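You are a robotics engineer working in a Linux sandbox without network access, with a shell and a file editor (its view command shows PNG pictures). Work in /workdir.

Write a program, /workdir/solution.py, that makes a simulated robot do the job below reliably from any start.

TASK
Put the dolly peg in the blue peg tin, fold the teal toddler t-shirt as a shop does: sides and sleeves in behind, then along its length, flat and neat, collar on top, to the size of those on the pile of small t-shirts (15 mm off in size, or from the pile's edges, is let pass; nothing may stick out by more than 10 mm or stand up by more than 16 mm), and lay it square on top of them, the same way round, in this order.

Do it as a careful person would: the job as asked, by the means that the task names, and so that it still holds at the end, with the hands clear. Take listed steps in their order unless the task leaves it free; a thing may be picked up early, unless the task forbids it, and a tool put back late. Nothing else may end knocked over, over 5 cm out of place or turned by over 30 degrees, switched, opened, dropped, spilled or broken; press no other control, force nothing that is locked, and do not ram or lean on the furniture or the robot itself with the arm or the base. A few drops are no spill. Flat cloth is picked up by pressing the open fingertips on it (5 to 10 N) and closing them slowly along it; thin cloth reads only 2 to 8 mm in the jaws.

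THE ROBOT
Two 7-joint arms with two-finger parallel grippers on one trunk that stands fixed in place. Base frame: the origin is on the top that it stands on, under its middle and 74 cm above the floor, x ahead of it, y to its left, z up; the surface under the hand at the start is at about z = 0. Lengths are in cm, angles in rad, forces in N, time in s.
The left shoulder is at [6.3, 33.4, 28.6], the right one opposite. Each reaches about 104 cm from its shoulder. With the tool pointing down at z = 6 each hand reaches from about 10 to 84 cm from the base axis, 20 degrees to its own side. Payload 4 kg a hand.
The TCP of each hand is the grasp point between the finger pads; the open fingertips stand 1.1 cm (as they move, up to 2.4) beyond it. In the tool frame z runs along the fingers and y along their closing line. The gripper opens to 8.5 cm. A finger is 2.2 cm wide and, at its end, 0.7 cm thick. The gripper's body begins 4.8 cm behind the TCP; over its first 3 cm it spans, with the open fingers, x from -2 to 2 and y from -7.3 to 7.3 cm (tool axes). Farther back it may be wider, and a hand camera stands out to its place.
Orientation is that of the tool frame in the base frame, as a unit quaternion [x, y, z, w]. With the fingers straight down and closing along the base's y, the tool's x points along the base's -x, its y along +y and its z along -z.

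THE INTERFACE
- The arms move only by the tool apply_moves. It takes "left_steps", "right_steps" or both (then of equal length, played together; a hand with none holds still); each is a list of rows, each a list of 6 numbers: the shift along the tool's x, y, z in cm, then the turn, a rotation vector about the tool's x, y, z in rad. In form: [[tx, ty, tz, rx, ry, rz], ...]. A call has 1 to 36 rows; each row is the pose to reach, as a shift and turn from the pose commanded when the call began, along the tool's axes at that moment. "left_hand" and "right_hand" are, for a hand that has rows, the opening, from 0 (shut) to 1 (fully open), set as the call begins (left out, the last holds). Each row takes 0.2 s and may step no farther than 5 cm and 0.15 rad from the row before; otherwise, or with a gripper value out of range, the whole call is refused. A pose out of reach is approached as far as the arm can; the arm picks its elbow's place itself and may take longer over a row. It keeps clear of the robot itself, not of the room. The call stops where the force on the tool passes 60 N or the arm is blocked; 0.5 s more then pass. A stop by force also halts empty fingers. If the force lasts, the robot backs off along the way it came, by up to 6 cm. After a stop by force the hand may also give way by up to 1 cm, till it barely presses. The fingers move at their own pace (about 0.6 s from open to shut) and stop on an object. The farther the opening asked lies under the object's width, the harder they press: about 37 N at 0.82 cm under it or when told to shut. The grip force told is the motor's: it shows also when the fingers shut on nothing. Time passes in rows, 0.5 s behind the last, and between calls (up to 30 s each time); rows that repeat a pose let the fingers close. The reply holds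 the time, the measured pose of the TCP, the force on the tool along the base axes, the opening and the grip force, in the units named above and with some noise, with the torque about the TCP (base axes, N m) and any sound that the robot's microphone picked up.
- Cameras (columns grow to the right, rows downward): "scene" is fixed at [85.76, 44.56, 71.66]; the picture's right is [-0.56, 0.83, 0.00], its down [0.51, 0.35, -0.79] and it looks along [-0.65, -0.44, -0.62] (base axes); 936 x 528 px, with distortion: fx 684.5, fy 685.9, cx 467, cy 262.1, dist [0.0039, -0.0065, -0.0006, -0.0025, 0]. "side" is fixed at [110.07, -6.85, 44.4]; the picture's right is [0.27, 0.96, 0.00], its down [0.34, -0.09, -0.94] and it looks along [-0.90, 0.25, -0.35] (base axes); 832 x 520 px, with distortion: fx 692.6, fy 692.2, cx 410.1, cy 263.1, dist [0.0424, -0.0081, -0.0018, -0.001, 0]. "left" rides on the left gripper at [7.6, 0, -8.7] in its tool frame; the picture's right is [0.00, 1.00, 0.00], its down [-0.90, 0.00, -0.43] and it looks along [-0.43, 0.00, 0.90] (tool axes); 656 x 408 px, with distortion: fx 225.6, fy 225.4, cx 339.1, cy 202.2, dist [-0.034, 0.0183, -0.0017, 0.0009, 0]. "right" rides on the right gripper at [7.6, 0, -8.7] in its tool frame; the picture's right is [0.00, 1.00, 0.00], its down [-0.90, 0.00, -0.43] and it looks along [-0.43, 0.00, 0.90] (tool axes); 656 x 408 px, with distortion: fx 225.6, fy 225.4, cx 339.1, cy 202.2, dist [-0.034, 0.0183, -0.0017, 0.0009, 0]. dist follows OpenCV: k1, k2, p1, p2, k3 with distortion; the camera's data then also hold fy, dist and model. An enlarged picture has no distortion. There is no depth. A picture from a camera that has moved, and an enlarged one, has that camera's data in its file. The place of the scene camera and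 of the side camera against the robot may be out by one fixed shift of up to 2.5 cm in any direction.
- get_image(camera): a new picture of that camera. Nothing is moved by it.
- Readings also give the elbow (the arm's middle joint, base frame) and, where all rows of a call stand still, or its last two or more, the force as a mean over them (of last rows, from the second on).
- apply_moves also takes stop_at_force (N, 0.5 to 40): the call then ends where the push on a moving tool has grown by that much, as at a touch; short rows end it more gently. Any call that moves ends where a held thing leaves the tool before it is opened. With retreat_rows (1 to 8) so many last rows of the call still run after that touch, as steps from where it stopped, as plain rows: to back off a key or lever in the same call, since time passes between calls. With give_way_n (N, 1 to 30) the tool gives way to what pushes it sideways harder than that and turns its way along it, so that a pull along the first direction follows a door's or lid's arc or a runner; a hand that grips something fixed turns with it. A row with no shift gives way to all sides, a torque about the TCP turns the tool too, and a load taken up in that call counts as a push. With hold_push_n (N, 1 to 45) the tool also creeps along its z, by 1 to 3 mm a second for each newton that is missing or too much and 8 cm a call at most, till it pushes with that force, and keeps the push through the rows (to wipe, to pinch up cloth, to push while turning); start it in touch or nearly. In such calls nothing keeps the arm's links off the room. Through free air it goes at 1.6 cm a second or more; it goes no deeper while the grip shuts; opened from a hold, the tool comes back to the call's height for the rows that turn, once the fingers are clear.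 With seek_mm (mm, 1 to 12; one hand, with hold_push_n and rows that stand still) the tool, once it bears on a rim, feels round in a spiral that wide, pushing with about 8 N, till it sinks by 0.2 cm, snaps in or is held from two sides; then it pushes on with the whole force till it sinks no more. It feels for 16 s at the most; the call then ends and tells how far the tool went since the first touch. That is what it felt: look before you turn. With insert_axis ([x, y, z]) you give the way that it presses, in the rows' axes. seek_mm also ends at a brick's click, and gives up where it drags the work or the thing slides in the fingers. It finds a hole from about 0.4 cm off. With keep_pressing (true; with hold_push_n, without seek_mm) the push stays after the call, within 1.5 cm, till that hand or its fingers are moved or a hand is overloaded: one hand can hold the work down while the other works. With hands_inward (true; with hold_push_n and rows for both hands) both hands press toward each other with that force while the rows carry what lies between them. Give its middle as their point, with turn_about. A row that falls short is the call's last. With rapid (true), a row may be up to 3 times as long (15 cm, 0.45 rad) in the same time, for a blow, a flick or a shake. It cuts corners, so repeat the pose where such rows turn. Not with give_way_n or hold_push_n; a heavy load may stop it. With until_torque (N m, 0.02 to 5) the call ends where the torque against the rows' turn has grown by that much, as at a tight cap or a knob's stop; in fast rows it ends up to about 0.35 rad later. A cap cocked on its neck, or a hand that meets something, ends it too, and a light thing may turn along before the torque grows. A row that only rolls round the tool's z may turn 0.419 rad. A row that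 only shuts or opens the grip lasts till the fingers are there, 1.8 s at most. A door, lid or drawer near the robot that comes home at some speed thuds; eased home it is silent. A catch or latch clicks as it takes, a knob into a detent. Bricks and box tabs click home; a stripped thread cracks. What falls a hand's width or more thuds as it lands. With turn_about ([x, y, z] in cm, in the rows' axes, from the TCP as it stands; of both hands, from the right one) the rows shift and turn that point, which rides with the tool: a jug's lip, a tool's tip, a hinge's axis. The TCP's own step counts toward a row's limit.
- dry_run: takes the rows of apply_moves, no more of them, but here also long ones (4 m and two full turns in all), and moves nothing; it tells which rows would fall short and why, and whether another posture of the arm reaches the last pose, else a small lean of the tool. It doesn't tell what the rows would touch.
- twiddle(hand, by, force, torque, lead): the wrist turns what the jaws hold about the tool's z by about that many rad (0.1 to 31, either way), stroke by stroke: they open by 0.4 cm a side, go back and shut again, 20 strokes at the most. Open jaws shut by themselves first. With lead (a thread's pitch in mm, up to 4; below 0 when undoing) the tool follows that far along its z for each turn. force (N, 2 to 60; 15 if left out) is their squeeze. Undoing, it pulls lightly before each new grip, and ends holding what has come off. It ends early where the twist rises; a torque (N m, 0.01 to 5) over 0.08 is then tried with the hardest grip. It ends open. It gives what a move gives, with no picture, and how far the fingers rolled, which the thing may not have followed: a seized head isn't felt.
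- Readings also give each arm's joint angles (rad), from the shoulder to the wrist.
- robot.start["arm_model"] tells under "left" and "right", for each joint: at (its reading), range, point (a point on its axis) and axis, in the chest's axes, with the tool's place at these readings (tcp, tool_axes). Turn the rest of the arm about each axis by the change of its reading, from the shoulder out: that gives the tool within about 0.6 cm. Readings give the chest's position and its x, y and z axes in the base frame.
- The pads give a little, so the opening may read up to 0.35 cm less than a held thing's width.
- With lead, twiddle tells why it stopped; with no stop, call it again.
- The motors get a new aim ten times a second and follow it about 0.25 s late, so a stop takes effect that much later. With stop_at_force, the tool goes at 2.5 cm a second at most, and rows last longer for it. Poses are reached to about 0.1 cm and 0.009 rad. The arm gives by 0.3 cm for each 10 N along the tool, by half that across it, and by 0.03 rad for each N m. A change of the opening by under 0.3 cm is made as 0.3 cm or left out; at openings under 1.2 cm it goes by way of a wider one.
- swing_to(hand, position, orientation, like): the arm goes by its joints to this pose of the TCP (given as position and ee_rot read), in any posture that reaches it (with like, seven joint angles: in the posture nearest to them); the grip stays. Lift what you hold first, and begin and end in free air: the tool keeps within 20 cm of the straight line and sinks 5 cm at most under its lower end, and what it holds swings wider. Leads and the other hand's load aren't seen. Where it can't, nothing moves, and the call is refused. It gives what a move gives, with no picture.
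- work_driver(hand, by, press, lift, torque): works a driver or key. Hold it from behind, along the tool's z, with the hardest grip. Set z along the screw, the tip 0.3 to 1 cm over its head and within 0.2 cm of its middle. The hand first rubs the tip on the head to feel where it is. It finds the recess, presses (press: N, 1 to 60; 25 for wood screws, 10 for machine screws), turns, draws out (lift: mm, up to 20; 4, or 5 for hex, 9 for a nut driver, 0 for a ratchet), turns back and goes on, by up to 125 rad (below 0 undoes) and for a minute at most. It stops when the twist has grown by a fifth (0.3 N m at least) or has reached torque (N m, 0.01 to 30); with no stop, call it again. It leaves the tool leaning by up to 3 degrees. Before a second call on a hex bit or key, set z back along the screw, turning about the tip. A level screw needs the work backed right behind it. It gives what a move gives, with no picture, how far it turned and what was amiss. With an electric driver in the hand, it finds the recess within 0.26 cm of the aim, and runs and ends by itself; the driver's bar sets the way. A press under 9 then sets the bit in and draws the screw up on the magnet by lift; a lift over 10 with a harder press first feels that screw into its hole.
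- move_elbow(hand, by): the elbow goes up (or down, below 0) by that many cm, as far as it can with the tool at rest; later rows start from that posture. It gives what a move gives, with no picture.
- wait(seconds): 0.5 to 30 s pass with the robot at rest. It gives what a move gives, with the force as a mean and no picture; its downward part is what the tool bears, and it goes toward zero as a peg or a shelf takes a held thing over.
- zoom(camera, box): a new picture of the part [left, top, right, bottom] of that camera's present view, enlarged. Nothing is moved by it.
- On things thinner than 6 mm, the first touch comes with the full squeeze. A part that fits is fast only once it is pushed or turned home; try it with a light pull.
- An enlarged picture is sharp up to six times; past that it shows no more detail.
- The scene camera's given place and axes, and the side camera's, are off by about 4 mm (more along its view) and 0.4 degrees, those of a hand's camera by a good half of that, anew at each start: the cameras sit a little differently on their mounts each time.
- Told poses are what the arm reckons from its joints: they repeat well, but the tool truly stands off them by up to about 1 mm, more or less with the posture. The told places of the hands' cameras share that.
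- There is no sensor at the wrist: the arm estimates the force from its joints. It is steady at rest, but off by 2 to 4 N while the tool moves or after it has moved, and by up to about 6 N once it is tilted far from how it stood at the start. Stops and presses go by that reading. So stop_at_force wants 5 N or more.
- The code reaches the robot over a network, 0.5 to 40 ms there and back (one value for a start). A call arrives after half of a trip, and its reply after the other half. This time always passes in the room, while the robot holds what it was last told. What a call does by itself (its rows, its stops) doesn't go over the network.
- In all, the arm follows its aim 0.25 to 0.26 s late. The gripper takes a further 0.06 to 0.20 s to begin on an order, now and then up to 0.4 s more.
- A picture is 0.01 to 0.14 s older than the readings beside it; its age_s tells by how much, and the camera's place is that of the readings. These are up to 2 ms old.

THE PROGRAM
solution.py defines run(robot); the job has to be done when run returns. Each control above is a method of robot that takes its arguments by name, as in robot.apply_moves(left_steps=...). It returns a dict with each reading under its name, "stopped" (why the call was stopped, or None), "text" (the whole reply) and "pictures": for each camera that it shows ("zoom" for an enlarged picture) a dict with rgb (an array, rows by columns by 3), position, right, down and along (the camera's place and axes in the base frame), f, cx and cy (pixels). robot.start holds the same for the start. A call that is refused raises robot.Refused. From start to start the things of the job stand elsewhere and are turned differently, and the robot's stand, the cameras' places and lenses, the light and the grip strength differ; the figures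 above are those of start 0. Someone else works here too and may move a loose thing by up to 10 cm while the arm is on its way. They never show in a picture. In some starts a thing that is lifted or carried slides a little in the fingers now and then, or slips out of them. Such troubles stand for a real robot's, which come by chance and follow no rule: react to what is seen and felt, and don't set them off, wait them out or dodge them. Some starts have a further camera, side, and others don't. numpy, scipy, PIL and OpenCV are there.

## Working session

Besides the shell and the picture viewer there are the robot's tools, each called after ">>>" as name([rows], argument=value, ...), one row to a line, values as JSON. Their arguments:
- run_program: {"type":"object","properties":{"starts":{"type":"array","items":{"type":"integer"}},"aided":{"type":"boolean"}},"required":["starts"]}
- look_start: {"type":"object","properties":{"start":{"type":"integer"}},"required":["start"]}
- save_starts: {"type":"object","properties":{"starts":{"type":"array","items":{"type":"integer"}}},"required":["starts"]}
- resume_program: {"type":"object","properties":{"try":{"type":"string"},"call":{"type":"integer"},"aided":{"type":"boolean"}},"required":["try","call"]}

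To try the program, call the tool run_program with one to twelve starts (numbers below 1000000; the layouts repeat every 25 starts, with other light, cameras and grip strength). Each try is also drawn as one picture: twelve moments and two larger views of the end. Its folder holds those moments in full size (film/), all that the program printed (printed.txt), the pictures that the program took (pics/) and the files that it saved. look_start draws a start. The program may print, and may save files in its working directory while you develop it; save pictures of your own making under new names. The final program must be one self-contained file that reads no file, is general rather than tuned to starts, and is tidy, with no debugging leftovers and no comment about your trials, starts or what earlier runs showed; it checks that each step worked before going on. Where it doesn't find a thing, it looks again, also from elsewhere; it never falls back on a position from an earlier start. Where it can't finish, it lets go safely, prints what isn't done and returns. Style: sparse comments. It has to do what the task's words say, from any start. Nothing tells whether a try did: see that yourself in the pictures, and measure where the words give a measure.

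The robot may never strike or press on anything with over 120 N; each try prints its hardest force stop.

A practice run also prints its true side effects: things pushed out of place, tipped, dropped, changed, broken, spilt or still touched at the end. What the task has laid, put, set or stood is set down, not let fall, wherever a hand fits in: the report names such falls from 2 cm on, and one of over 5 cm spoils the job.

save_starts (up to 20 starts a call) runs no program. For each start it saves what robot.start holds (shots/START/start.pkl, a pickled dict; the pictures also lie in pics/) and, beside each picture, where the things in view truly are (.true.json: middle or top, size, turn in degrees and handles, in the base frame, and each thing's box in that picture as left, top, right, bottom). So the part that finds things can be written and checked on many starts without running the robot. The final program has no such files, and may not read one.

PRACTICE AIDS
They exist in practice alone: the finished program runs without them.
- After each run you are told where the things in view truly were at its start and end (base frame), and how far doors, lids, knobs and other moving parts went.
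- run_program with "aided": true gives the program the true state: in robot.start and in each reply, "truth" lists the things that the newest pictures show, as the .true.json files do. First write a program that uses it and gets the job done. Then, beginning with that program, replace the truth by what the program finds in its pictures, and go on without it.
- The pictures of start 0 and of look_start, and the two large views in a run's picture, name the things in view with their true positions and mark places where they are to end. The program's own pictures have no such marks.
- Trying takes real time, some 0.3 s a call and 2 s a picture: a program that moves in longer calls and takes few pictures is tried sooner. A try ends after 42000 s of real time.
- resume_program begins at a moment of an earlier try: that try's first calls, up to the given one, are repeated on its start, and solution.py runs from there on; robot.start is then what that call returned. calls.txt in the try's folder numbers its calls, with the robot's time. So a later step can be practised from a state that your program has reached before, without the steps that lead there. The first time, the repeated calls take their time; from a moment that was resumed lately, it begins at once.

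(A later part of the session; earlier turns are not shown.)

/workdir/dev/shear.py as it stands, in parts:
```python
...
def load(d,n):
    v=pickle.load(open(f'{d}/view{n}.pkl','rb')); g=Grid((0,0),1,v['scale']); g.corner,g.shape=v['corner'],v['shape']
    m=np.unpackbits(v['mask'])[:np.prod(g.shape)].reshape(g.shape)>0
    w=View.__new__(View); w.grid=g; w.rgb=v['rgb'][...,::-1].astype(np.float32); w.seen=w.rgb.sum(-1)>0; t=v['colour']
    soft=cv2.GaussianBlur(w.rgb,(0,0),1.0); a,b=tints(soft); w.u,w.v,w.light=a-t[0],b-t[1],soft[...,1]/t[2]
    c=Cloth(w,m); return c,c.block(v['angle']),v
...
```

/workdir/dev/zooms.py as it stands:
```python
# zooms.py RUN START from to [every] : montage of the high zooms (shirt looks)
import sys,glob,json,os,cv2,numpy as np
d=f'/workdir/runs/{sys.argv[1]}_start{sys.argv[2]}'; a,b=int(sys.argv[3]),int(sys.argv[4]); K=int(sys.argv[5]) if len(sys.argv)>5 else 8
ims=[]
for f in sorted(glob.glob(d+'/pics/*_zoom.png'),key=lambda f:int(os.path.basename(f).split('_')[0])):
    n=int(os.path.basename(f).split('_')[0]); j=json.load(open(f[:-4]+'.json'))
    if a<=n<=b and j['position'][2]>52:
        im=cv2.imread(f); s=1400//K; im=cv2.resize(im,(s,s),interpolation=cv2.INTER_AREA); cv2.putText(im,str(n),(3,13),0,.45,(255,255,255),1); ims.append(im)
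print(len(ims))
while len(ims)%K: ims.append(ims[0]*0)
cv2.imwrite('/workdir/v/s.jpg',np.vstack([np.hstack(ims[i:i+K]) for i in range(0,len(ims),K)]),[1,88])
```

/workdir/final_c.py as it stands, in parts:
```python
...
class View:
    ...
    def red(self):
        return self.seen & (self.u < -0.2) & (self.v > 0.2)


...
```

>>> run_program(starts=[700,705,706,708,711,714,716,717,719,721,722,723])

```text
start 700: the program ran to its end; ended at 940 s after 454 calls; force stops 0; side effects: none; picture: runs/047_start700/film.png
truly, at the start (base frame, cm): dolly peg middle [49.2, -2.4, 0.8], turned -30.0 degrees; peg tin top [42.7, 11.6, 0.4], turned 165.0 degrees; teal toddler t-shirt middle [10.7, 15.0, 2.3], its own corners (two of the hem, then the upper outer ends) [[6.9, 6.7, 0.2], [15.8, 8.7, 1.5], [21.1, 14.0, 1.1], [0.6, 18.4, 0.1]], the middle of its top edge [20.0, 21.4, 1.5], 24% lying open; folded red t-shirt middle [27.5, -19.0, 3.0], turned -65.0 degrees; blue peg tin middle [42.7, 11.6, 1.8], turned 165.0 degrees; folded cream t-shirt middle [28.1, -19.6, 1.0], turned -68.0 degrees
truly, at the end (base frame, cm): dolly peg middle [44.2, 10.6, 1.2], turned -15.0 degrees; peg tin top [43.5, 11.1, 0.4], turned 166.0 degrees; teal toddler t-shirt middle [26.9, -19.6, 5.1], its own corners (two of the hem, then the upper outer ends) [[32.8, -11.2, 4.7], [36.3, -20.5, 5.3], [28.9, -15.2, 4.7], [30.5, -22.2, 5.6]], the middle of its top edge [35.5, -15.0, 4.3], 29% lying open; folded red t-shirt middle [27.5, -19.0, 3.0], turned -65.0 degrees
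The peg is in the tin. The t-shirt lies on the pile, 17.5 by 19.6 cm, within 0.8 cm of its edges.

start 705: the program ran to its end; ended at 1951 s after 968 calls; force stops 0; side effects: none; picture: runs/047_start705/film.png
truly, at the start (base frame, cm): dolly peg middle [35.5, -10.1, 0.8], turned -48.0 degrees; peg tin top [45.9, -4.5, 0.4], turned -40.0 degrees; teal toddler t-shirt middle [15.4, 9.6, 2.3], its own corners (two of the hem, then the upper outer ends) [[13.8, 0.8, 0.2], [22.0, 4.9, 1.5], [25.7, 11.3, 1.1], [4.7, 10.3, 0.1]], the middle of its top edge [22.7, 18.2, 1.5], 24% lying open; blue peg tin middle [45.9, -4.5, 1.8], turned -40.0 degrees; folded red t-shirt middle [16.7, -12.8, 3.0], turned -59.0 degrees; folded cream t-shirt middle [17.4, -13.2, 1.0], turned -62.0 degrees
truly, at the end (base frame, cm): dolly peg middle [46.5, -5.1, 1.2], turned -40.0 degrees; peg tin top [46.2, -4.8, 0.4], turned -40.0 degrees; teal toddler t-shirt middle [15.6, -13.1, 5.2], its own corners (two of the hem, then the upper outer ends) [[21.0, -5.1, 4.6], [24.8, -12.3, 5.1], [15.4, -7.6, 5.3], [18.7, -12.2, 5.1]], the middle of its top edge [24.4, -8.3, 4.2], 27% lying open
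The peg is in the tin. The t-shirt lies on the pile, 16.5 by 19.6 cm, within 0.9 cm of its edges.

start 706: the program ran to its end; ended at 878 s after 470 calls; force stops 0; side effects: none; picture: runs/047_start706/film.png
truly, at the start (base frame, cm): dolly peg middle [52.2, 8.7, 0.8], turned -14.0 degrees; peg tin top [44.7, 23.6, 0.4], turned -45.0 degrees; teal toddler t-shirt middle [16.1, 5.3, 2.3], its own corners (two of the hem, then the upper outer ends) [[20.9, -2.5, 0.2], [24.1, 6.1, 1.5], [22.5, 13.4, 1.1], [7.7, -1.4, 0.1]], the middle of its top edge [15.7, 16.5, 1.5], 24% lying open; folded red t-shirt middle [46.3, -13.5, 3.0], turned -15.0 degrees; folded cream t-shirt middle [47.2, -13.4, 1.0], turned -18.0 degrees; blue peg tin middle [44.7, 23.6, 1.8], turned -45.0 degrees
truly, at the end (base frame, cm): dolly peg middle [44.7, 23.5, 1.2], turned -45.0 degrees; peg tin top [44.8, 23.8, 0.4], turned -45.0 degrees; teal toddler t-shirt middle [45.6, -14.5, 5.1], its own corners (two of the hem, then the upper outer ends) [[45.1, -6.4, 4.4], [52.7, -7.6, 4.6], [43.3, -10.3, 5.3], [48.5, -12.7, 5.7]], the middle of its top edge [48.7, -4.4, 4.2], 29% lying open; blue peg tin middle [44.8, 23.8, 1.8], turned -45.0 degrees
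The peg is in the tin. The t-shirt lies on the pile, 17.3 by 20.6 cm, within 1.0 cm of its edges.

start 708: the program ran to its end; ended at 686 s after 375 calls; force stops 0; side effects: none; picture: runs/047_start708/film.png
truly, at the start (base frame, cm): dolly peg middle [54.8, 14.5, 0.8], turned 22.0 degrees; peg tin top [45.0, 27.4, 0.4], turned -18.0 degrees; teal toddler t-shirt middle [19.3, -4.7, 2.3], its own corners (two of the hem, then the upper outer ends) [[17.8, -13.6, 0.2], [25.9, -9.4, 1.5], [29.6, -2.9, 1.1], [8.6, -4.0, 0.1]], the middle of its top edge [26.5, 4.0, 1.5], 24% lying open; blue peg tin middle [45.0, 27.4, 1.8], turned -18.0 degrees; folded red t-shirt middle [49.2, -8.3, 3.0], turned 4.0 degrees; folded cream t-shirt middle [49.8, -7.6, 1.0], turned 1.0 degrees
truly, at the end (base frame, cm): dolly peg middle [45.8, 28.0, 1.2], turned -19.0 degrees; peg tin top [45.6, 27.4, 0.4], turned -19.0 degrees; teal toddler t-shirt middle [48.9, -9.5, 5.2], its own corners (two of the hem, then the upper outer ends) [[45.6, -2.0, 4.7], [56.0, -0.2, 4.5], [45.2, -5.3, 5.3], [52.0, -6.4, 5.4]], the middle of its top edge [48.1, 1.1, 4.2], 30% lying open; blue peg tin middle [45.6, 27.4, 1.8], turned -19.0 degrees
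The peg is in the tin. The t-shirt lies on the pile, 17.5 by 20.8 cm, within 1.0 cm of its edges.

start 711: the program ran to its end; ended at 845 s after 422 calls; force stops 0; side effects: none; picture: runs/047_start711/film.png
truly, at the start (base frame, cm): dolly peg middle [38.3, -21.7, 0.8], turned -42.0 degrees; peg tin top [48.2, -18.5, 0.4], turned -22.0 degrees; teal toddler t-shirt middle [9.9, -16.0, 2.3], its own corners (two of the hem, then the upper outer ends) [[3.0, -22.0, 0.2], [12.0, -23.8, 1.5], [19.0, -21.1, 1.1], [2.0, -8.8, 0.1]], the middle of its top edge [20.9, -13.9, 1.5], 24% lying open; folded red t-shirt middle [22.6, -43.9, 3.0], turned -22.0 degrees; folded cream t-shirt middle [23.0, -43.4, 1.0], turned -25.0 degrees; blue peg tin middle [48.2, -18.5, 1.8], turned -22.0 degrees
truly, at the end (base frame, cm): dolly peg middle [49.2, -18.4, 1.2], turned -21.0 degrees; peg tin top [48.3, -18.2, 0.4], turned -22.0 degrees; teal toddler t-shirt middle [22.0, -44.9, 5.2], its own corners (two of the hem, then the upper outer ends) [[17.1, -34.0, 4.2], [29.0, -40.1, 4.5], [19.1, -40.5, 4.6], [25.5, -42.0, 5.6]], the middle of its top edge [28.1, -36.2, 4.2], 30% lying open
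truly, parts that move: brown carton back top flap turns from 90 (shut) to 0 (open) degrees: 0 at the start, 0 to 0 on the way, 0 at the end; brown carton right wall turns from 90 (shut) to 0 (open) degrees: 2 at the start, 2 to 2 on the way, 2 at the end; brown carton right top flap turns from 90 (shut) to 0 (open) degrees: -0 at the start, -0 to -0 on the way, -0 at the end; brown carton back wall turns from 90 (shut) to 0 (open) degrees: 178 at the start, 178 to 178 on the way, 178 at the end; brown carton right bottom flap turns from 90 (shut) to 0 (open) degrees: -0 at the start, -0 to -0 on the way, -0 at the end
The peg is in the tin. The t-shirt lies on the pile, 17.4 by 20.6 cm, within 0.5 cm of its edges.

start 714: the program ran to its end; ended at 703 s after 359 calls; force stops 0; side effects: none; picture: runs/047_start714/film.png
truly, at the start (base frame, cm): dolly peg middle [42.7, -6.4, 0.8], turned -51.0 degrees; peg tin top [48.3, 6.8, 0.4], turned -13.0 degrees; teal toddler t-shirt middle [16.7, 5.7, 2.3], its own corners (two of the hem, then the upper outer ends) [[14.0, -3.1, 0.2], [22.6, 0.2, 1.5], [27.1, 6.2, 1.1], [6.1, 7.6, 0.1]], the middle of its top edge [24.9, 13.4, 1.5], 24% lying open; folded red t-shirt middle [29.3, -15.7, 3.0], turned -50.0 degrees; folded cream t-shirt middle [30.1, -15.9, 1.0], turned -52.0 degrees; blue peg tin middle [48.3, 6.8, 1.8], turned -13.0 degrees
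truly, at the end (base frame, cm): dolly peg middle [48.1, 7.3, 1.2], turned -14.0 degrees; peg tin top [48.1, 7.2, 0.4], turned -13.0 degrees; teal toddler t-shirt middle [28.1, -17.0, 5.1], its own corners (two of the hem, then the upper outer ends) [[32.3, -4.6, 4.1], [39.0, -13.3, 4.6], [28.2, -14.1, 5.9], [31.6, -19.3, 5.0]], the middle of its top edge [33.4, -10.1, 4.8], 29% lying open
truly, parts that move: brown carton right wall turns from 90 (shut) to 0 (open) degrees: 2 at the start, 2 to 2 on the way, 2 at the end; brown carton right bottom flap turns from 90 (shut) to 0 (open) degrees: -0 at the start, -0 to -0 on the way, -0 at the end; brown carton right top flap turns from 90 (shut) to 0 (open) degrees: -0 at the start, -0 to -0 on the way, -0 at the end; brown carton back wall turns from 90 (shut) to 0 (open) degrees: 178 at the start, 178 to 178 on the way, 178 at the end
The peg is in the tin. The t-shirt lies on the pile, 17.8 by 19.6 cm, within 0.7 cm of its edges.

start 716: the program ran to its end; ended at 576 s after 303 calls; force stops 0; side effects: none; picture: runs/047_start716/film.png
truly, at the start (base frame, cm): dolly peg middle [47.5, -3.6, 0.8], turned 141.0 degrees; peg tin top [53.0, 8.3, 0.4], turned -73.0 degrees; teal toddler t-shirt middle [10.7, 12.6, 2.3], its own corners (two of the hem, then the upper outer ends) [[7.4, 4.2, 0.2], [16.2, 6.7, 1.5], [21.1, 12.3, 1.1], [0.4, 15.4, 0.1]], the middle of its top edge [19.5, 19.7, 1.5], 24% lying open; folded red t-shirt middle [25.8, -12.7, 3.0], turned -30.0 degrees; folded cream t-shirt middle [26.4, -12.3, 1.0], turned -32.0 degrees; blue peg tin middle [53.0, 8.3, 1.8], turned -73.0 degrees
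truly, at the end (base frame, cm): dolly peg middle [53.5, 9.4, 1.2], turned 108.0 degrees; peg tin top [53.4, 9.0, 0.4], turned -72.0 degrees; teal toddler t-shirt middle [25.3, -13.8, 5.2], its own corners (two of the hem, then the upper outer ends) [[25.9, -2.2, 4.8], [32.3, -8.1, 4.6], [23.4, -8.8, 5.2], [27.3, -14.1, 5.9]], the middle of its top edge [30.2, -5.3, 4.3], 29% lying open
truly, parts that move: brown carton right top flap turns from 90 (shut) to 0 (open) degrees: -0 at the start, -0 to -0 on the way, -0 at the end; brown carton back top flap turns from 90 (shut) to 0 (open) degrees: 0 at the start, 0 to 0 on the way, 0 at the end; brown carton right wall turns from 90 (shut) to 0 (open) degrees: 2 at the start, 2 to 2 on the way, 2 at the end; brown carton right bottom flap turns from 90 (shut) to 0 (open) degrees: -0 at the start, -0 to -0 on the way, -0 at the end; brown carton back wall turns from 90 (shut) to 0 (open) degrees: 178 at the start, 178 to 178 on the way, 178 at the end; brown carton back bottom flap turns from 90 (shut) to 0 (open) degrees: 0 at the start, 0 to 0 on the way, 0 at the end
The peg is in the tin. The t-shirt lies on the pile, 17.8 by 19.8 cm, within 0.4 cm of its edges.

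start 717: the program ran to its end; ended at 412 s after 204 calls; force stops 0; side effects: duck tee on the floor; picture: runs/047_start717/film.png
truly, at the start (base frame, cm): dolly peg middle [40.7, -11.6, 0.8], turned -38.0 degrees; peg tin top [40.7, 2.8, 0.4], turned 115.0 degrees; teal toddler t-shirt middle [15.0, 8.9, 2.3], its own corners (two of the hem, then the upper outer ends) [[11.1, 0.7, 0.2], [20.1, 2.6, 1.5], [25.4, 7.9, 1.1], [4.9, 12.4, 0.1]], the middle of its top edge [24.3, 15.3, 1.5], 24% lying open; blue peg tin middle [40.7, 2.8, 1.8], turned 115.0 degrees; folded red t-shirt middle [19.4, -14.5, 3.0], turned -59.0 degrees; folded cream t-shirt middle [20.1, -15.0, 1.0], turned -61.0 degrees
truly, at the end (base frame, cm): dolly peg middle [40.4, 2.2, 1.2], turned -66.0 degrees; peg tin top [40.5, 2.9, 0.4], turned 113.0 degrees; teal toddler t-shirt middle [53.2, -11.0, -72.4], its own corners (two of the hem, then the upper outer ends) [[48.7, -2.0, -73.3], [39.0, -16.8, -73.8], [50.4, -1.4, -73.1], [66.1, -9.1, -73.8]], the middle of its top edge [60.7, -0.6, -72.6], 31% lying open; blue peg tin middle [40.5, 2.9, 1.8], turned 113.0 degrees; folded red t-shirt middle [19.4, -14.5, 3.0], turned -59.0 degrees
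Not finished (the t-shirt is not found): the t-shirt is not neatly folded on the pile.

start 719: the program ran to its end; ended at 894 s after 567 calls; force stops 0; side effects: none; picture: runs/047_start719/film.png
truly, at the start (base frame, cm): dolly peg middle [37.0, -7.7, 0.8], turned -21.0 degrees; peg tin top [58.1, 3.8, 0.4], turned -53.0 degrees; teal toddler t-shirt middle [18.0, 6.9, 2.3], its own corners (two of the hem, then the upper outer ends) [[12.1, 0.0, 0.2], [21.3, -0.5, 1.5], [27.8, 3.2, 1.1], [9.1, 13.0, 0.1]], the middle of its top edge [28.6, 10.7, 1.5], 24% lying open; folded red t-shirt middle [22.4, -19.3, 3.0], turned -80.0 degrees; folded cream t-shirt middle [22.5, -20.1, 1.0], turned -83.0 degrees; blue peg tin middle [58.1, 3.8, 1.8], turned -53.0 degrees
truly, at the end (base frame, cm): dolly peg middle [58.3, 4.0, 1.2], turned -53.0 degrees; peg tin top [58.1, 3.8, 0.4], turned -53.0 degrees; teal toddler t-shirt middle [21.0, -19.0, 5.0], its own corners (two of the hem, then the upper outer ends) [[29.5, -11.6, 4.6], [31.9, -23.3, 5.2], [21.7, -15.5, 4.9], [24.1, -21.4, 5.1]], the middle of its top edge [30.6, -17.3, 5.0], 30% lying open
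truly, parts that move: brown carton right wall turns from 90 (shut) to 0 (open) degrees: 2 at the start, 2 to 2 on the way, 2 at the end; brown carton right top flap turns from 90 (shut) to 0 (open) degrees: -0 at the start, -0 to -0 on the way, -0 at the end; brown carton right bottom flap turns from 90 (shut) to 0 (open) degrees: -0 at the start, -0 to -0 on the way, -0 at the end; brown carton back wall turns from 90 (shut) to 0 (open) degrees: 178 at the start, 178 to 178 on the way, 178 at the end
The peg is in the tin. The t-shirt lies on the pile, 18.4 by 19.7 cm, within 1.0 cm of its edges.

start 721: the program ran to its end; ended at 574 s after 276 calls; force stops 0; side effects: none; picture: runs/047_start721/film.png
truly, at the start (base frame, cm): dolly peg middle [40.4, -29.4, 0.8], turned -100.0 degrees; peg tin top [53.4, -24.9, 0.4], turned -126.0 degrees; teal toddler t-shirt middle [25.6, -4.5, 2.3], its own corners (two of the hem, then the upper outer ends) [[18.2, -9.8, 0.2], [27.0, -12.5, 1.5], [34.2, -10.5, 1.1], [18.4, 3.4, 0.1]], the middle of its top edge [36.8, -3.4, 1.5], 24% lying open; blue peg tin middle [53.4, -24.9, 1.8], turned -126.0 degrees; folded red t-shirt middle [24.7, -25.3, 3.0], turned -101.0 degrees; folded cream t-shirt middle [24.9, -26.1, 1.0], turned -104.0 degrees
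truly, at the end (base frame, cm): dolly peg middle [53.2, -24.3, 1.2], turned -127.0 degrees; peg tin top [53.4, -24.9, 0.4], turned -126.0 degrees; teal toddler t-shirt middle [23.8, -25.4, 5.2], its own corners (two of the hem, then the upper outer ends) [[32.6, -23.1, 5.1], [27.9, -33.1, 4.4], [27.2, -22.5, 5.4], [27.4, -28.9, 5.0]], the middle of its top edge [34.7, -27.5, 3.9], 31% lying open; blue peg tin middle [53.4, -24.9, 1.8], turned -126.0 degrees; folded red t-shirt middle [24.7, -25.3, 3.0], turned -101.0 degrees; folded cream t-shirt middle [24.9, -26.1, 1.0], turned -104.0 degrees
truly, parts that move: brown carton right top flap turns from 90 (shut) to 0 (open) degrees: -0 at the start, -0 to -0 on the way, -0 at the end; brown carton back top flap turns from 90 (shut) to 0 (open) degrees: 0 at the start, 0 to 0 on the way, 0 at the end; brown carton right wall turns from 90 (shut) to 0 (open) degrees: 2 at the start, 2 to 2 on the way, 2 at the end; brown carton back wall turns from 90 (shut) to 0 (open) degrees: 178 at the start, 178 to 178 on the way, 178 at the end; brown carton right bottom flap turns from 90 (shut) to 0 (open) degrees: -0 at the start, -0 to -0 on the way, -0 at the end; brown carton back bottom flap turns from 90 (shut) to 0 (open) degrees: 0 at the start, 0 to 0 on the way, 0 at the end; brown carton front top flap turns from 90 (shut) to 0 (open) degrees: 0 at the start, 0 to 0 on the way, 0 at the end; brown carton left top flap turns from 90 (shut) to 0 (open) degrees: 0 at the start, 0 to 0 on the way, 0 at the end
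The peg is in the tin. The t-shirt lies on the pile, 17.8 by 20.8 cm, within 1.1 cm of its edges.

start 722: the program ran to its end; ended at 960 s after 471 calls; force stops 0; side effects: none; picture: runs/047_start722/film.png
truly, at the start (base frame, cm): dolly peg middle [45.1, -41.7, 0.8], turned -78.0 degrees; peg tin top [48.9, -27.7, 0.4], turned -93.0 degrees; teal toddler t-shirt middle [34.9, -8.0, 2.3], its own corners (two of the hem, then the upper outer ends) [[26.0, -10.0, 0.2], [33.0, -15.9, 1.5], [40.4, -16.8, 1.1], [31.4, 2.1, 0.1]], the middle of its top edge [45.6, -11.4, 1.5], 24% lying open; folded red t-shirt middle [25.8, -36.1, 3.0], turned -94.0 degrees; folded cream t-shirt middle [26.3, -36.8, 1.0], turned -96.0 degrees; blue peg tin middle [48.9, -27.7, 1.8], turned -93.0 degrees
truly, at the end (base frame, cm): dolly peg middle [48.8, -28.1, 1.2], turned -93.0 degrees; peg tin top [48.9, -27.7, 0.4], turned -93.0 degrees; teal toddler t-shirt middle [24.5, -36.0, 5.2], its own corners (two of the hem, then the upper outer ends) [[33.8, -33.0, 4.7], [32.3, -41.8, 4.4], [27.0, -32.1, 5.4], [26.8, -39.8, 5.5]], the middle of its top edge [34.4, -36.8, 4.2], 28% lying open; brown carton back top flap middle [38.4, 56.5, 1.1], turned to 0.0 degrees (shut 90.0, open 0.0); brown carton right top flap middle [38.0, 53.0, 0.4], turned to -0.0 degrees (shut 90.0, open 0.0); green tape gun middle [32.9, 34.2, 2.9], turned 5.0 degrees; brown carton back wall middle [29.5, 56.5, 1.1], turned to 178.0 degrees (shut 90.0, open 0.0); brown carton right wall middle [29.5, 53.0, 0.4], turned to 2.0 degrees (shut 90.0, open 0.0); brown carton front top flap middle [38.4, 71.5, 0.2], turned to 0.0 degrees (shut 90.0, open 0.0); brown carton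 left top flap middle [38.0, 75.0, 0.8], turned to 0.0 degrees (shut 90.0, open 0.0); brown carton right bottom flap middle [21.0, 53.0, 0.4], turned to -0.0 degrees (shut 90.0, open 0.0); brown carton back bottom flap middle [20.6, 56.5, 1.1], turned to 0.0 degrees (shut 90.0, open 0.0); brown carton left wall middle [29.5, 75.0, 0.8], turned to 2.0 degrees (shut 90.0, open 0.0); brown carton front bottom flap middle [20.6, 71.5, 0.2], turned to 0.0 degrees (shut 90.0, open 0.0); brown carton left bottom flap middle [21.0, 75.0, 0.8], turned to 0.0 degrees (shut 90.0, open 0.0)
truly, parts that move: brown carton back top flap turns from 90 (shut) to 0 (open) degrees: 0 at the start, 0 to 0 on the way, 0 at the end; brown carton right top flap turns from 90 (shut) to 0 (open) degrees: -0 at the start, -0 to -0 on the way, -0 at the end; brown carton back wall turns from 90 (shut) to 0 (open) degrees: 178 at the start, 178 to 178 on the way, 178 at the end; brown carton right wall turns from 90 (shut) to 0 (open) degrees: 2 at the start, 2 to 2 on the way, 2 at the end; brown carton front top flap turns from 90 (shut) to 0 (open) degrees: 0 at the start, 0 to 0 on the way, 0 at the end; brown carton left top flap turns from 90 (shut) to 0 (open) degrees: 0 at the start, 0 to 0 on the way, 0 at the end; brown carton right bottom flap turns from 90 (shut) to 0 (open) degrees: -0 at the start, -0 to -0 on the way, -0 at the end; brown carton back bottom flap turns from 90 (shut) to 0 (open) degrees: 0 at the start, 0 to 0 on the way, 0 at the end
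The peg is in the tin. The t-shirt lies on the pile, 17.2 by 19.8 cm, within 0.7 cm of its edges.

start 723: the program ran to its end; ended at 733 s after 378 calls; force stops 0; side effects: none; picture: runs/047_start723/film.png
truly, at the start (base frame, cm): dolly peg middle [54.6, 8.1, 0.8], turned -157.0 degrees; peg tin top [53.7, 21.1, 0.4], turned -35.0 degrees; teal toddler t-shirt middle [20.0, 6.4, 2.3], its own corners (two of the hem, then the upper outer ends) [[25.5, -0.9, 0.2], [28.0, 7.9, 1.5], [25.8, 15.1, 1.1], [12.2, -0.9, 0.1]], the middle of its top edge [18.7, 17.6, 1.5], 24% lying open; folded red t-shirt middle [49.5, -14.0, 3.0], turned 2.0 degrees; folded cream t-shirt middle [50.2, -13.3, 1.0], turned 0.0 degrees; blue peg tin middle [53.7, 21.1, 1.8], turned -35.0 degrees
truly, at the end (base frame, cm): dolly peg middle [53.3, 21.5, 1.2], turned 145.0 degrees; peg tin top [53.5, 21.2, 0.4], turned -36.0 degrees; teal toddler t-shirt middle [49.5, -15.4, 5.3], its own corners (two of the hem, then the upper outer ends) [[44.4, -6.4, 5.0], [53.0, -8.1, 4.8], [46.1, -11.7, 6.2], [54.1, -13.6, 5.9]], the middle of its top edge [47.2, -5.0, 4.4], 28% lying open; blue peg tin middle [53.5, 21.2, 1.8], turned -36.0 degrees
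truly, parts that move: brown carton right top flap turns from 90 (shut) to 0 (open) degrees: -0 at the start, -0 to -0 on the way, -0 at the end; brown carton right wall turns from 90 (shut) to 0 (open) degrees: 2 at the start, 2 to 2 on the way, 2 at the end; brown carton back top flap turns from 90 (shut) to 0 (open) degrees: 0 at the start, 0 to 0 on the way, 0 at the end
The peg is in the tin. The t-shirt lies on the pile, 17.1 by 20.6 cm, within 1.2 cm of its edges.
```

```bash
cd /workdir; python3 - <<'E'
import json
r=json.load(open('dev/red.json'))
r.update({"700":[27.5,-19.0,-65],"705":[16.7,-12.8,-59],"706":[46.3,-13.5,-15],"708":[49.2,-8.3,4],"711":[22.6,-43.9,-22],"714":[29.3,-15.7,-50],"716":[25.8,-12.7,-30],"717":[19.4,-14.5,-59],"719":[22.4,-19.3,-80],"721":[24.7,-25.3,-101],"722":[25.8,-36.1,-94],"723":[49.5,-14.0,2]})
json.dump(r,open('dev/red.json','w'))
E
cmp solution.py final_c.py && echo same; python3 dev/judge.py 047; cp v/s.jpg v/a.jpg; python3 dev/zooms.py 047 717 0 3000 5; cp v/s.jpg v/b.jpg
```

```text
same
700 size [17.6 19.8] turn 2.6 corners off max 1.3 ragged 0.4 widest 18.1 ledge -0.2 overhang L/R/foot/collar [-0.5  0.6  0.3  0. ] top 7.0 median 6.2 stands up 0.8
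705 size [16.6 19.7] turn -0.3 corners off max 1.0 ragged 0.5 widest 17.3 ledge -0.2 overhang L/R/foot/collar [-0.  -0.7  0.3 -0.3] top 7.1 median 6.3 stands up 0.8
706 size [17.3 20.6] turn -1.3 corners off max 1.1 ragged 0.3 widest 17.5 ledge -0.2 overhang L/R/foot/collar [ 0.3 -0.8  0.4  0.3] top 6.8 median 6.0 stands up 0.8
708 size [17.5 21. ] turn -3.0 corners off max 1.2 ragged 0.4 widest 18.3 ledge 0.7 overhang L/R/foot/collar [ 0.2 -0.   0.4  0.4] top 6.9 median 6.1 stands up 0.8
711 size [17.5 20.6] turn -0.3 corners off max 0.5 ragged 0.5 widest 18.6 ledge -0.2 overhang L/R/foot/collar [0.  0.5 0.7 0.3] top 7.0 median 6.1 stands up 0.9
714 size [17.9 19.6] turn 2.5 corners off max 0.6 ragged 0.3 widest 18.4 ledge -0.2 overhang L/R/foot/collar [ 0.4  0.1  0.2 -0.3] top 6.8 median 6.2 stands up 0.6
716 size [17.9 19.9] turn 1.1 corners off max 0.4 ragged 0.3 widest 18.4 ledge -0.2 overhang L/R/foot/collar [ 0.5 -0.  -0.1  0.3] top 6.8 median 6.1 stands up 0.7
717 no shirt in last zoom
719 size [18.4 19.7] turn 2.3 corners off max 0.8 ragged 0.4 widest 18.9 ledge -0.2 overhang L/R/foot/collar [1.  0.1 0.1 0. ] top 6.8 median 5.8 stands up 1.0
721 size [17.8 20.9] turn 0.2 corners off max 1.4 ragged 0.7 widest 18.7 ledge 0.6 overhang L/R/foot/collar [ 0.1  0.6 -0.1  1.3] top 6.6 median 6.1 stands up 0.5
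722 size [17.3 19.9] turn -1.0 corners off max 0.8 ragged 0.3 widest 17.8 ledge -0.2 overhang L/R/foot/collar [ 0.2 -0.4  0.3 -0.1] top 6.4 median 5.9 stands up 0.5
723 size [17.2 20.7] turn 3.6 corners off max 1.2 ragged 0.2 widest 17.5 ledge -0.2 overhang L/R/foot/collar [-0.   0.   0.3  0.8] top 7.2 median 6.4 stands up 0.8
5
```

View /workdir/v/a.jpg

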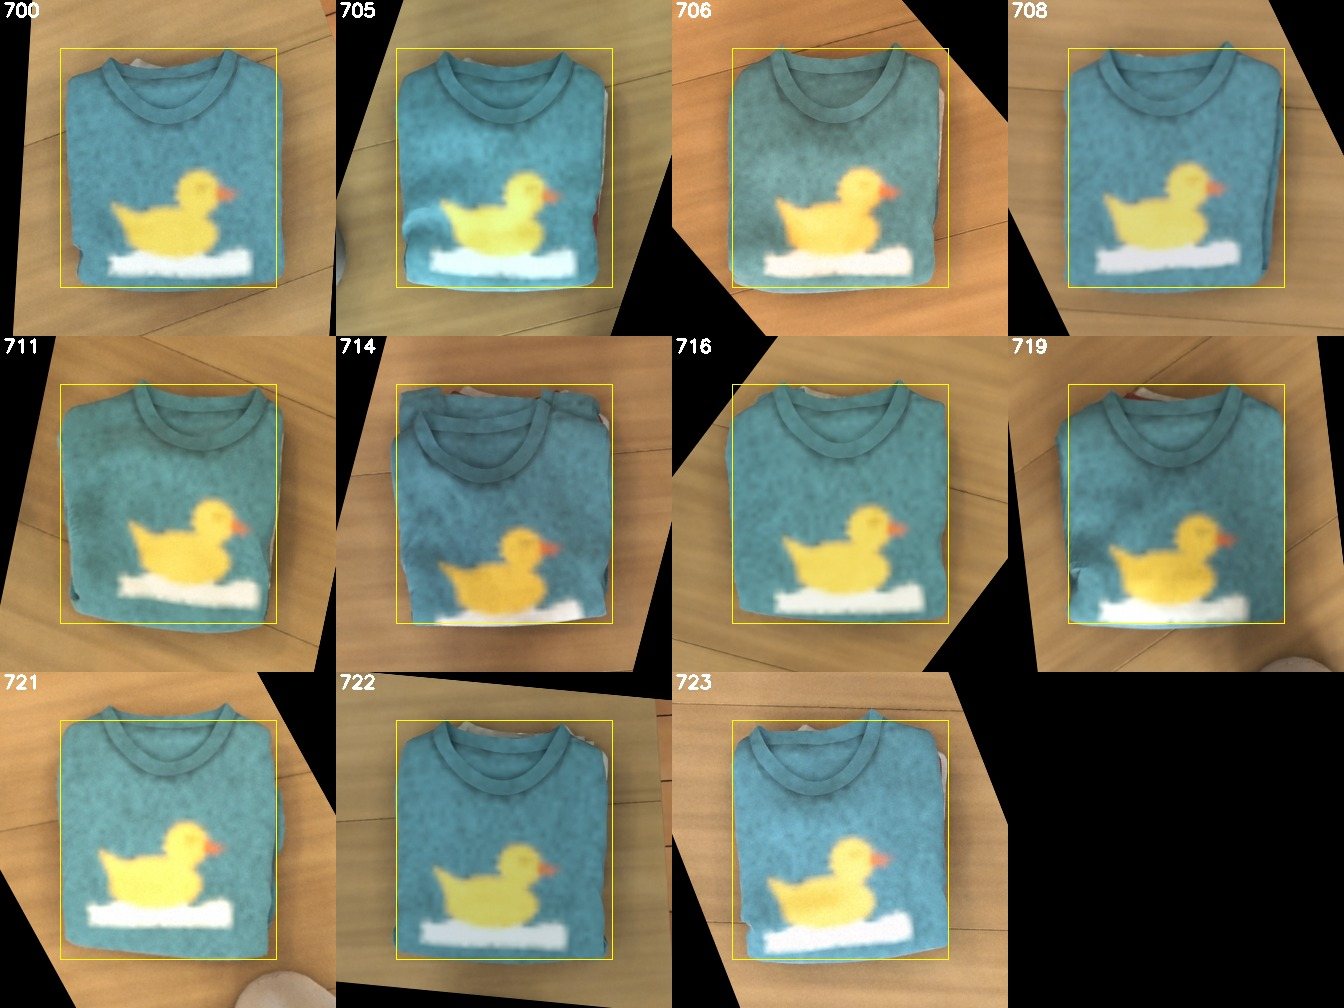

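View /workdir/runs/047_start717/film.png

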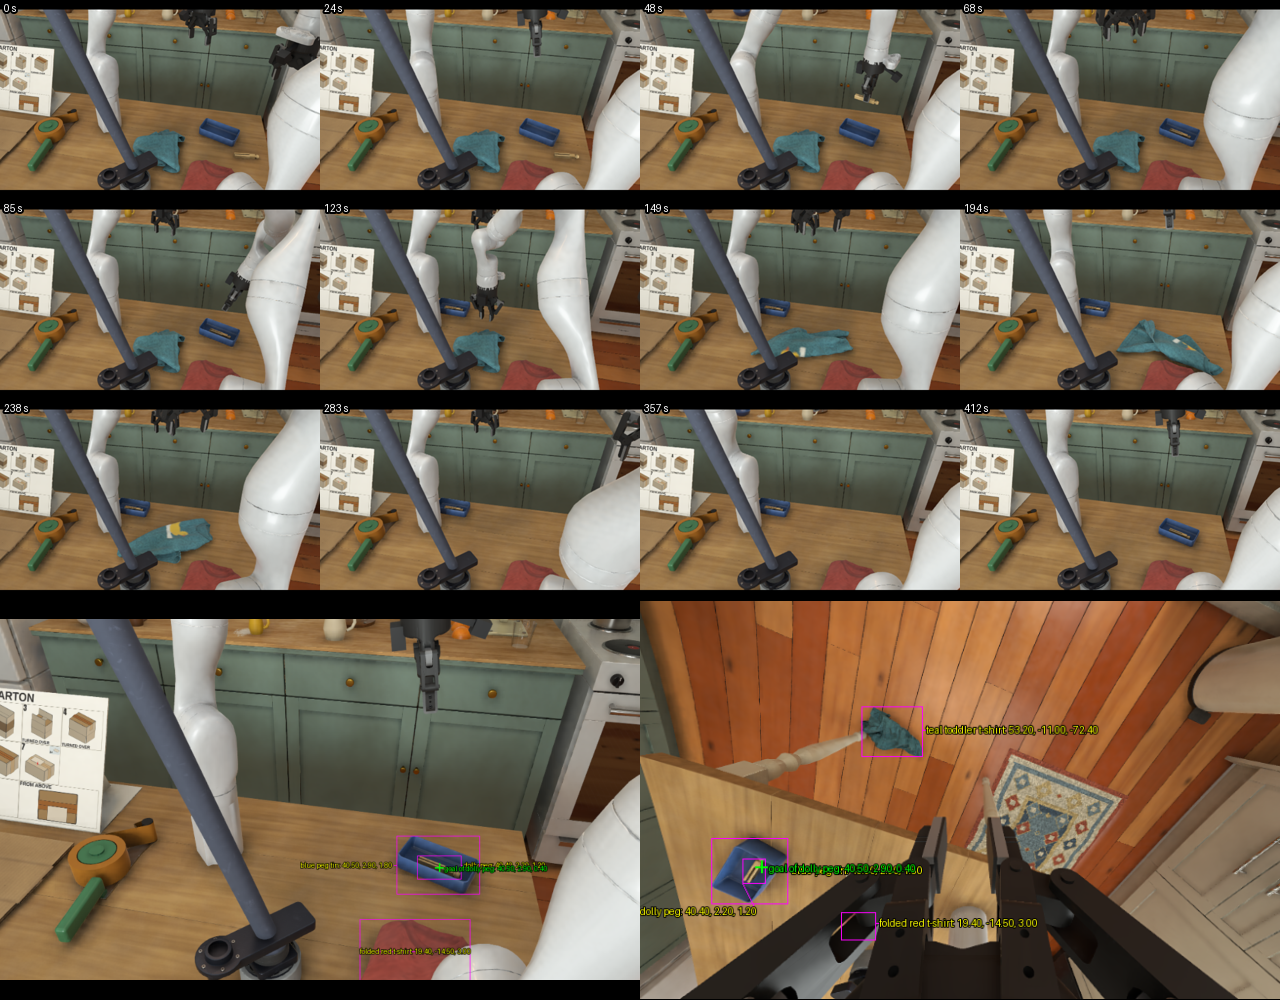

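```bash
cd /workdir; ls -l --time-style=full-iso runs/04[67]_*/film.png runs/04[67]_*/solution.py | awk '{print $7,$9}' | cut -c1-8,19- | paste - - ; d=runs/047_start717; awk '$2>215 && $2<295 {printf "%s:%s:%s ",$1,$2,$4} END{print ""}' $d/calls.txt; ls $d/film; ls $d/pics | grep png | tr '\n' ' '
```

```text
00:00:00 runs/046_start676/film.png	08:05:31 runs/046_start676/solution.py
00:00:00 runs/046_start678/film.png	08:05:30 runs/046_start678/solution.py
00:00:00 runs/046_start679/film.png	08:05:27 runs/046_start679/solution.py
00:00:00 runs/046_start682/film.png	08:05:16 runs/046_start682/solution.py
00:00:00 runs/046_start684/film.png	08:05:16 runs/046_start684/solution.py
00:00:00 runs/046_start685/film.png	08:05:31 runs/046_start685/solution.py
00:00:00 runs/046_start686/film.png	08:05:13 runs/046_start686/solution.py
00:00:00 runs/046_start689/film.png	08:05:30 runs/046_start689/solution.py
00:00:00 runs/046_start691/film.png	08:05:15 runs/046_start691/solution.py
00:00:00 runs/046_start692/film.png	08:05:28 runs/046_start692/solution.py
00:00:00 runs/046_start693/film.png	08:05:16 runs/046_start693/solution.py
00:00:00 runs/046_start695/film.png	08:05:15 runs/046_start695/solution.py
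00:00:00 runs/047_start700/film.png	13:25:05 runs/047_start700/solution.py
00:00:00 runs/047_start705/film.png	13:25:08 runs/047_start705/solution.py
00:00:00 runs/047_start706/film.png	13:24:50 runs/047_start706/solution.py
00:00:00 runs/047_start708/film.png	13:24:48 runs/047_start708/solution.py
00:00:00 runs/047_start711/film.png	13:24:49 runs/047_start711/solution.py
00:00:00 runs/047_start714/film.png	13:24:50 runs/047_start714/solution.py
00:00:00 runs/047_start716/film.png	13:25:05 runs/047_start716/solution.py
00:00:00 runs/047_start717/film.png	13:25:07 runs/047_start717/solution.py
00:00:00 runs/047_start719/film.png	13:24:50 runs/047_start719/solution.py
00:00:00 runs/047_start721/film.png	13:24:51 runs/047_start721/solution.py
00:00:00 runs/047_start722/film.png	13:25:07 runs/047_start722/solution.py
00:00:00 runs/047_start723/film.png	13:25:08 runs/047_start723/solution.py
105:219.6:apply_moves 106:223.3:apply_moves 107:224.4:apply_moves 108:225.3:apply_moves 109:225.5:dry_run 110:230.4:apply_moves 111:230.4:get_image 112:230.5:zoom 113:238.4:dry_run 114:242.7:apply_moves 115:245.3:apply_moves 116:245.4:dry_run 117:246.4:apply_moves 118:247.6:apply_moves 119:253.1:apply_moves 120:254.2:apply_moves 121:262.7:apply_moves 122:264.4:apply_moves 123:266.3:apply_moves 124:267.5:apply_moves 125:267.7:dry_run 126:272.7:apply_moves 127:272.8:get_image 128:272.9:dry_run 129:278.8:apply_moves 130:278.8:get_image 131:278.9:dry_run 132:283.1:apply_moves 133:283.1:get_image 134:283.2:dry_run 135:288.4:apply_moves 136:288.4:get_image 137:291.7:swing_to 138:294.4:swing_to 139:294.5:dry_run 
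00_0s.png
01_24s.png
02_48s.png
03_68s.png
04_85s.png
05_123s.png
06_149s.png
07_194s.png
08_238s.png
09_283s.png
10_357s.png
11_412s.png
000_left.png 000_right.png 000_scene.png 000_side.png 005_left.png 006_right.png 009_left.png 013_left.png 014_zoom.png 018_right.png 019_zoom.png 025_left.png 031_left.png 039_left.png 040_zoom.png 044_left.png 045_zoom.png 049_right.png 050_zoom.png 054_left.png 055_zoom.png 058_left.png 075_left.png 078_left.png 079_zoom.png 083_right.png 084_zoom.png 101_right.png 102_zoom.png 121_left.png 122_zoom.png 137_right.png 138_zoom.png 156_right.png 159_left.png 163_right.png 166_left.png 172_right.png 175_left.png 178_right.png 181_left.png 187_right.png 190_left.png 194_right.png 197_left.png 202_right.png 206_left.png 209_right.png 212_left.png 217_left.png 218_zoom.png 222_left.png 236_left.png 239_left.png 240_zoom.png 
```

View /workdir/v/b.jpg

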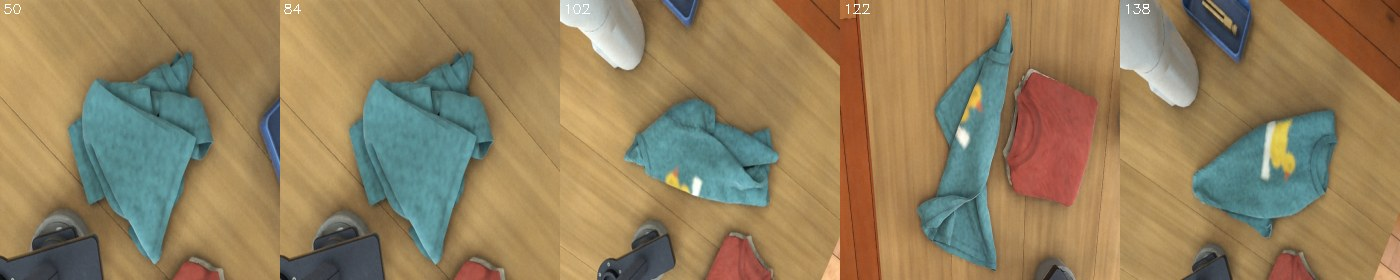

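```bash
cd /workdir; d=runs/047_start717; awk '$2>110 && $2<275 {printf "%s:%s:%s ",$1,$2,substr($4,1,5)} END{print ""}' $d/calls.txt; sed -n 1,96p dev/mock.py
```

```text
66:115.3:apply 67:115.3:get_i 68:115.3:zoom 69:118.8:dry_r 70:122.5:apply 71:122.5:dry_r 72:123.5:apply 73:124.6:apply 74:130.1:apply 75:137.8:apply 76:141.5:apply 77:142.6:apply 78:143.7:apply 79:143.8:dry_r 80:148.7:apply 81:148.8:get_i 82:148.8:zoom 83:157.7:dry_r 84:161.9:apply 85:166.8:apply 86:166.8:dry_r 87:167.8:apply 88:168.9:apply 89:174.4:apply 90:182.3:apply 91:184.7:apply 92:186.5:apply 93:187.4:apply 94:187.6:dry_r 95:191.7:apply 96:194.0:apply 97:194.0:get_i 98:194.1:zoom 99:198.5:dry_r 100:204.2:apply 101:204.2:dry_r 102:205.1:apply 103:206.2:apply 104:211.8:apply 105:219.6:apply 106:223.3:apply 107:224.4:apply 108:225.3:apply 109:225.5:dry_r 110:230.4:apply 111:230.4:get_i 112:230.5:zoom 113:238.4:dry_r 114:242.7:apply 115:245.3:apply 116:245.4:dry_r 117:246.4:apply 118:247.6:apply 119:253.1:apply 120:254.2:apply 121:262.7:apply 122:264.4:apply 123:266.3:apply 124:267.5:apply 125:267.7:dry_r 126:272.7:apply 127:272.8:get_i 128:272.9:dry_r 
import sys,os,pickle,time; sys.path.insert(0,'/workdir'); sys.path.insert(0,'/workdir/dev')
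import numpy as np,cv2,math,glob
from scipy.spatial.transform import Rotation as Rot
exec(''.join(open(f).read() for f in sorted(glob.glob('/workdir/src/[a-y]_*.py'))))
ROOMS=pickle.load(open('/workdir/dev/rooms.pkl','rb'))
def log(*a):
    if 'reach' in a[0] or 'slide' in a[0] or ' tin' in a[0] or 'berth' in a[0]: print(*a)
def show(*a): pass
def tru(b): return {}
def fm(a,n=1): return np.round(a,n).tolist()
def keep(*a): pass
def relief(p,grid,levels):
    if levels[0]<0: return np.zeros(grid.shape)
    h=np.full(grid.shape,6.0); M=relief.M; M.nrel=getattr(M,'nrel',0)+1
    if M.nrel==1: h[np.abs(M.pile.local(grid.all_places())[...,0])>6]=7.5
    return h
TEAL=(115,170,175)
KINDS=[f'arm{i}' for i in range(5,19)]+[f'body{i}' for i in range(7,19)]+[f'own{i}' for i in range(10,19)]+[f'room{i}' for i in range(10,19)]+['near','far','wrist','out','elbow','twist','lean']
def kind(j): return 'cross' if j==0 else 'LR'[(j-1)//51]+':'+KINDS[(j-1)%51]
def layers(frame,crease):
    p=dense(PATTERN,0.5); b=crease.beyond(p)[:,None]; n=along(crease.angle); on=p-b*n
    out=[]
    for m,q in ((b[:,0]<0,p),(b[:,0]>0,crease.mirrored(p))):
        if m.any():
            k=int(np.argmax(m&~np.roll(m,1))); out.append(frame.place(np.roll(q,-k,0)[np.roll(m,-k)]))
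    return out
class Mock:
    class Refused(Exception): pass
    def __init__(s,n):
        s.start=pickle.load(open(f'/workdir/shots/{n}/start.pkl','rb')); s.room=ROOMS[n]; T=s.room['truth']
        s.st=dict(s.start); s.st['text']=''; s.st['stopped']=None; s.ncall=0; s.worst=0; s.worker=None
        F=lambda t,a=0:Frame(xy(T[t]['centre']),math.radians(T[t]['yaw']+a))
        s.tin,s.pile,s.peg=F('blue peg tin'),F('folded red t-shirt',90),F('dolly peg'); s.cloth=[s.room['heap']]; s.cz=0.5; s.print=None; s.pegz=1; s.q={}
        s.pegheld=None; s.tinheld=None; s.tinpath=[]
        if "notin" in sys.argv: s.tin=Frame(np.array([200.,0]),0)
    def rep(s,**k): s.ncall+=1; return dict(s.st,**k)
    def setp(s,h,p,r,q7=None):
        s.st[h+'_position']=[float(v) for v in p]; s.st[h+'_ee_rot']=list(r.as_quat())
        if q7 is not None: s.st[h+'_joint angles']=[0]*6+[q7]
        b=s.worker.bot; keep=b.last; b.last=s.st; q=b.measured(h); b.last=keep
        s.st[h+'_joint angles']=[0]*6+[SIGN[h]*float(b.arm[h].twist(q))]; s.q[h]=q; s.st[h+'_elbow']=b.arm[h].joints(q)[0].tolist()
    def swing_to(s,hand,position,orientation,like):
        if s.st['time']>25: print('   SWING',hand,np.round(position))
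        s.setp(hand,np.array(position),Rot.from_quat(orientation),like[6]); s.st['time']+=6; return s.rep()
    def apply_moves(s,**k):
        hs=[h for h in SIDES if h+'_steps' in k]; n=len(k[hs[0]+'_steps']); assert 1<=n<=36 and all(len(k[h+'_steps'])==n for h in hs)
        assert all(h in hs for h in SIDES if h+'_hand' in k)
        base={h:(np.array(s.st[h+'_position']),Rot.from_quat(s.st[h+'_ee_rot'])) for h in hs}
        for h in hs:
            if h+'_hand' in k:
                w=k[h+'_hand']*8.5; s.st[h+'_width']=max(.3,w)
                if w>1 and s.tinheld and s.tinheld[0]==h: s.tinheld=None; print('   tin at',s.tin.centre.round(1),round(s.tin.angle,2))
                if w==0 and 1.7<s.q[h][2]<2.4 and norm(s.q[h][:2]-s.tin.centre)<9:
                    g=Frame(s.q[h][:2],s.q[h][3]); s.tinheld=(h,g.local(s.tin.centre),s.tin.angle-g.angle); print('   tin gripped at',s.tin.local(g.centre).round(1))
                if abs(w-0.9)<.01: s.st[h+'_width']=1.3; s.pegheld=h; print('   peg off',(s.peg.local(s.q[h][:2])).round(2))
                elif s.pegheld==h: s.pegheld=None; s.peg=Frame(s.q[h][:2],s.q[h][3]); print('   peg in tin at',s.tin.local(s.peg.centre).round(1),round(wrap(s.peg.angle-s.tin.angle),2))
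        P=[]
        for i in range(n):
            for h in hs:
                r=np.array(k[h+'_steps'][i]); prev=np.array(k[h+'_steps'][i-1]) if i else np.zeros(6)
                a=(Rot.from_rotvec(prev[3:]).inv()*Rot.from_rotvec(r[3:])).magnitude()
                assert np.linalg.norm(r[:3]-prev[:3])<=5 and a<=.15,(prev,r,a)
                s.setp(h,base[h][0]+base[h][1].apply(r[:3]),base[h][1]*Rot.from_rotvec(r[3:]))
            P.append([s.q[h] for h in SIDES])
            if s.tinheld:
                h,c,a=s.tinheld; g=Frame(s.q[h][:2],s.q[h][3]); s.peg=s.tin=Frame(g.place(c),g.angle+a); s.tinpath.append((s.tin,s.q[h][2]))
        f=s.worker.planner.faults(np.array(P))
        if f.max()>3 and s.st['time']>0 and not s.tinheld and not (s.worker.room.tin and min(norm(q[:2]-s.tin.centre) for q in P[-1])<9):
            i,j=np.unravel_index(f.argmax(),f.shape); print('   FAULT',round(f.max(),1),kind(j),np.round(P[i],1).tolist())
        s.st['time']=round(s.st['time']+.2*n+.5,2); return s.rep()
    def move_elbow(s,hand,by): return s.rep()
    def dry_run(s,**k): return s.rep(text='every row is in reach')
    def cam(s,h):
        p,r=np.array(s.st[h+'_position']),Rot.from_quat(s.st[h+'_ee_rot'])
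        return dict(position=p+r.apply([7.6,0,-8.7]),right=r.apply([0,1,0]),down=r.apply(unit([-.9,0,-.43])),along=r.apply(unit([-.43,0,.9])),f=225.6,cx=339.1,cy=202.2)
    def polys(s):
        yield s.room['top'],0,(200,158,104)
        for o in s.room['others']: yield o,1,(40,40,40)
        yield s.tin.place(rectangle((8,15))),3.2,(60,85,150)
        yield s.pile.place([(-8.6,-9.5),(8.6,-9.5),(8.6,7.5),(4.8,9.5),(-4.8,9.5),(-8.6,7.5)]),3.2,(190,90,80)
        if not s.pegheld:
            if norm(s.peg.centre-s.tin.centre)>4: yield s.peg.place(rectangle((2.6,10.2))),1,(140,110,73)
            yield s.peg.place(rectangle((1.4,9))),1,(235,190,125); yield s.peg.place([(-.17,-4.5),(.17,-4.5),(.17,1),(-.17,1)]),1,(90,70,46)
        for c in s.cloth: yield c,s.cz,TEAL
        if s.print is not None: yield s.print,s.cz,(240,240,235)
    def draw(s,pic):
        im=np.zeros((408,656,3),np.uint8); im[:]=(150,75,40)
        for poly,z,col in s.polys():
            poly=dense(np.asarray(poly),1.0); uv=project(pic,np.c_[poly,np.full(len(poly),z)+(s.worker.room.ground(poly) if z==.5 else 0)]); uv=uv[np.isfinite(uv).all(1)]
            if len(uv)>2: cv2.fillPoly(im,[np.clip(uv*8,-3e4,3e4).astype(np.int32)],col,cv2.LINE_AA,3)
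        pic['rgb']=im; return pic
    def get_image(s,camera): return s.rep(pictures={camera:s.draw(s.cam(camera))})
    def zoom(s,camera,box):
        p=s.cam(camera); k=min(656/(box[2]-box[0]),408/(box[3]-box[1]))
        p.update(f=p['f']*k,cx=328+(p['cx']-(box[0]+box[2])/2)*k,cy=204+(p['cy']-(box[1]+box[3])/2)*k)
        return s.rep(pictures={'zoom':s.draw(p)})
```

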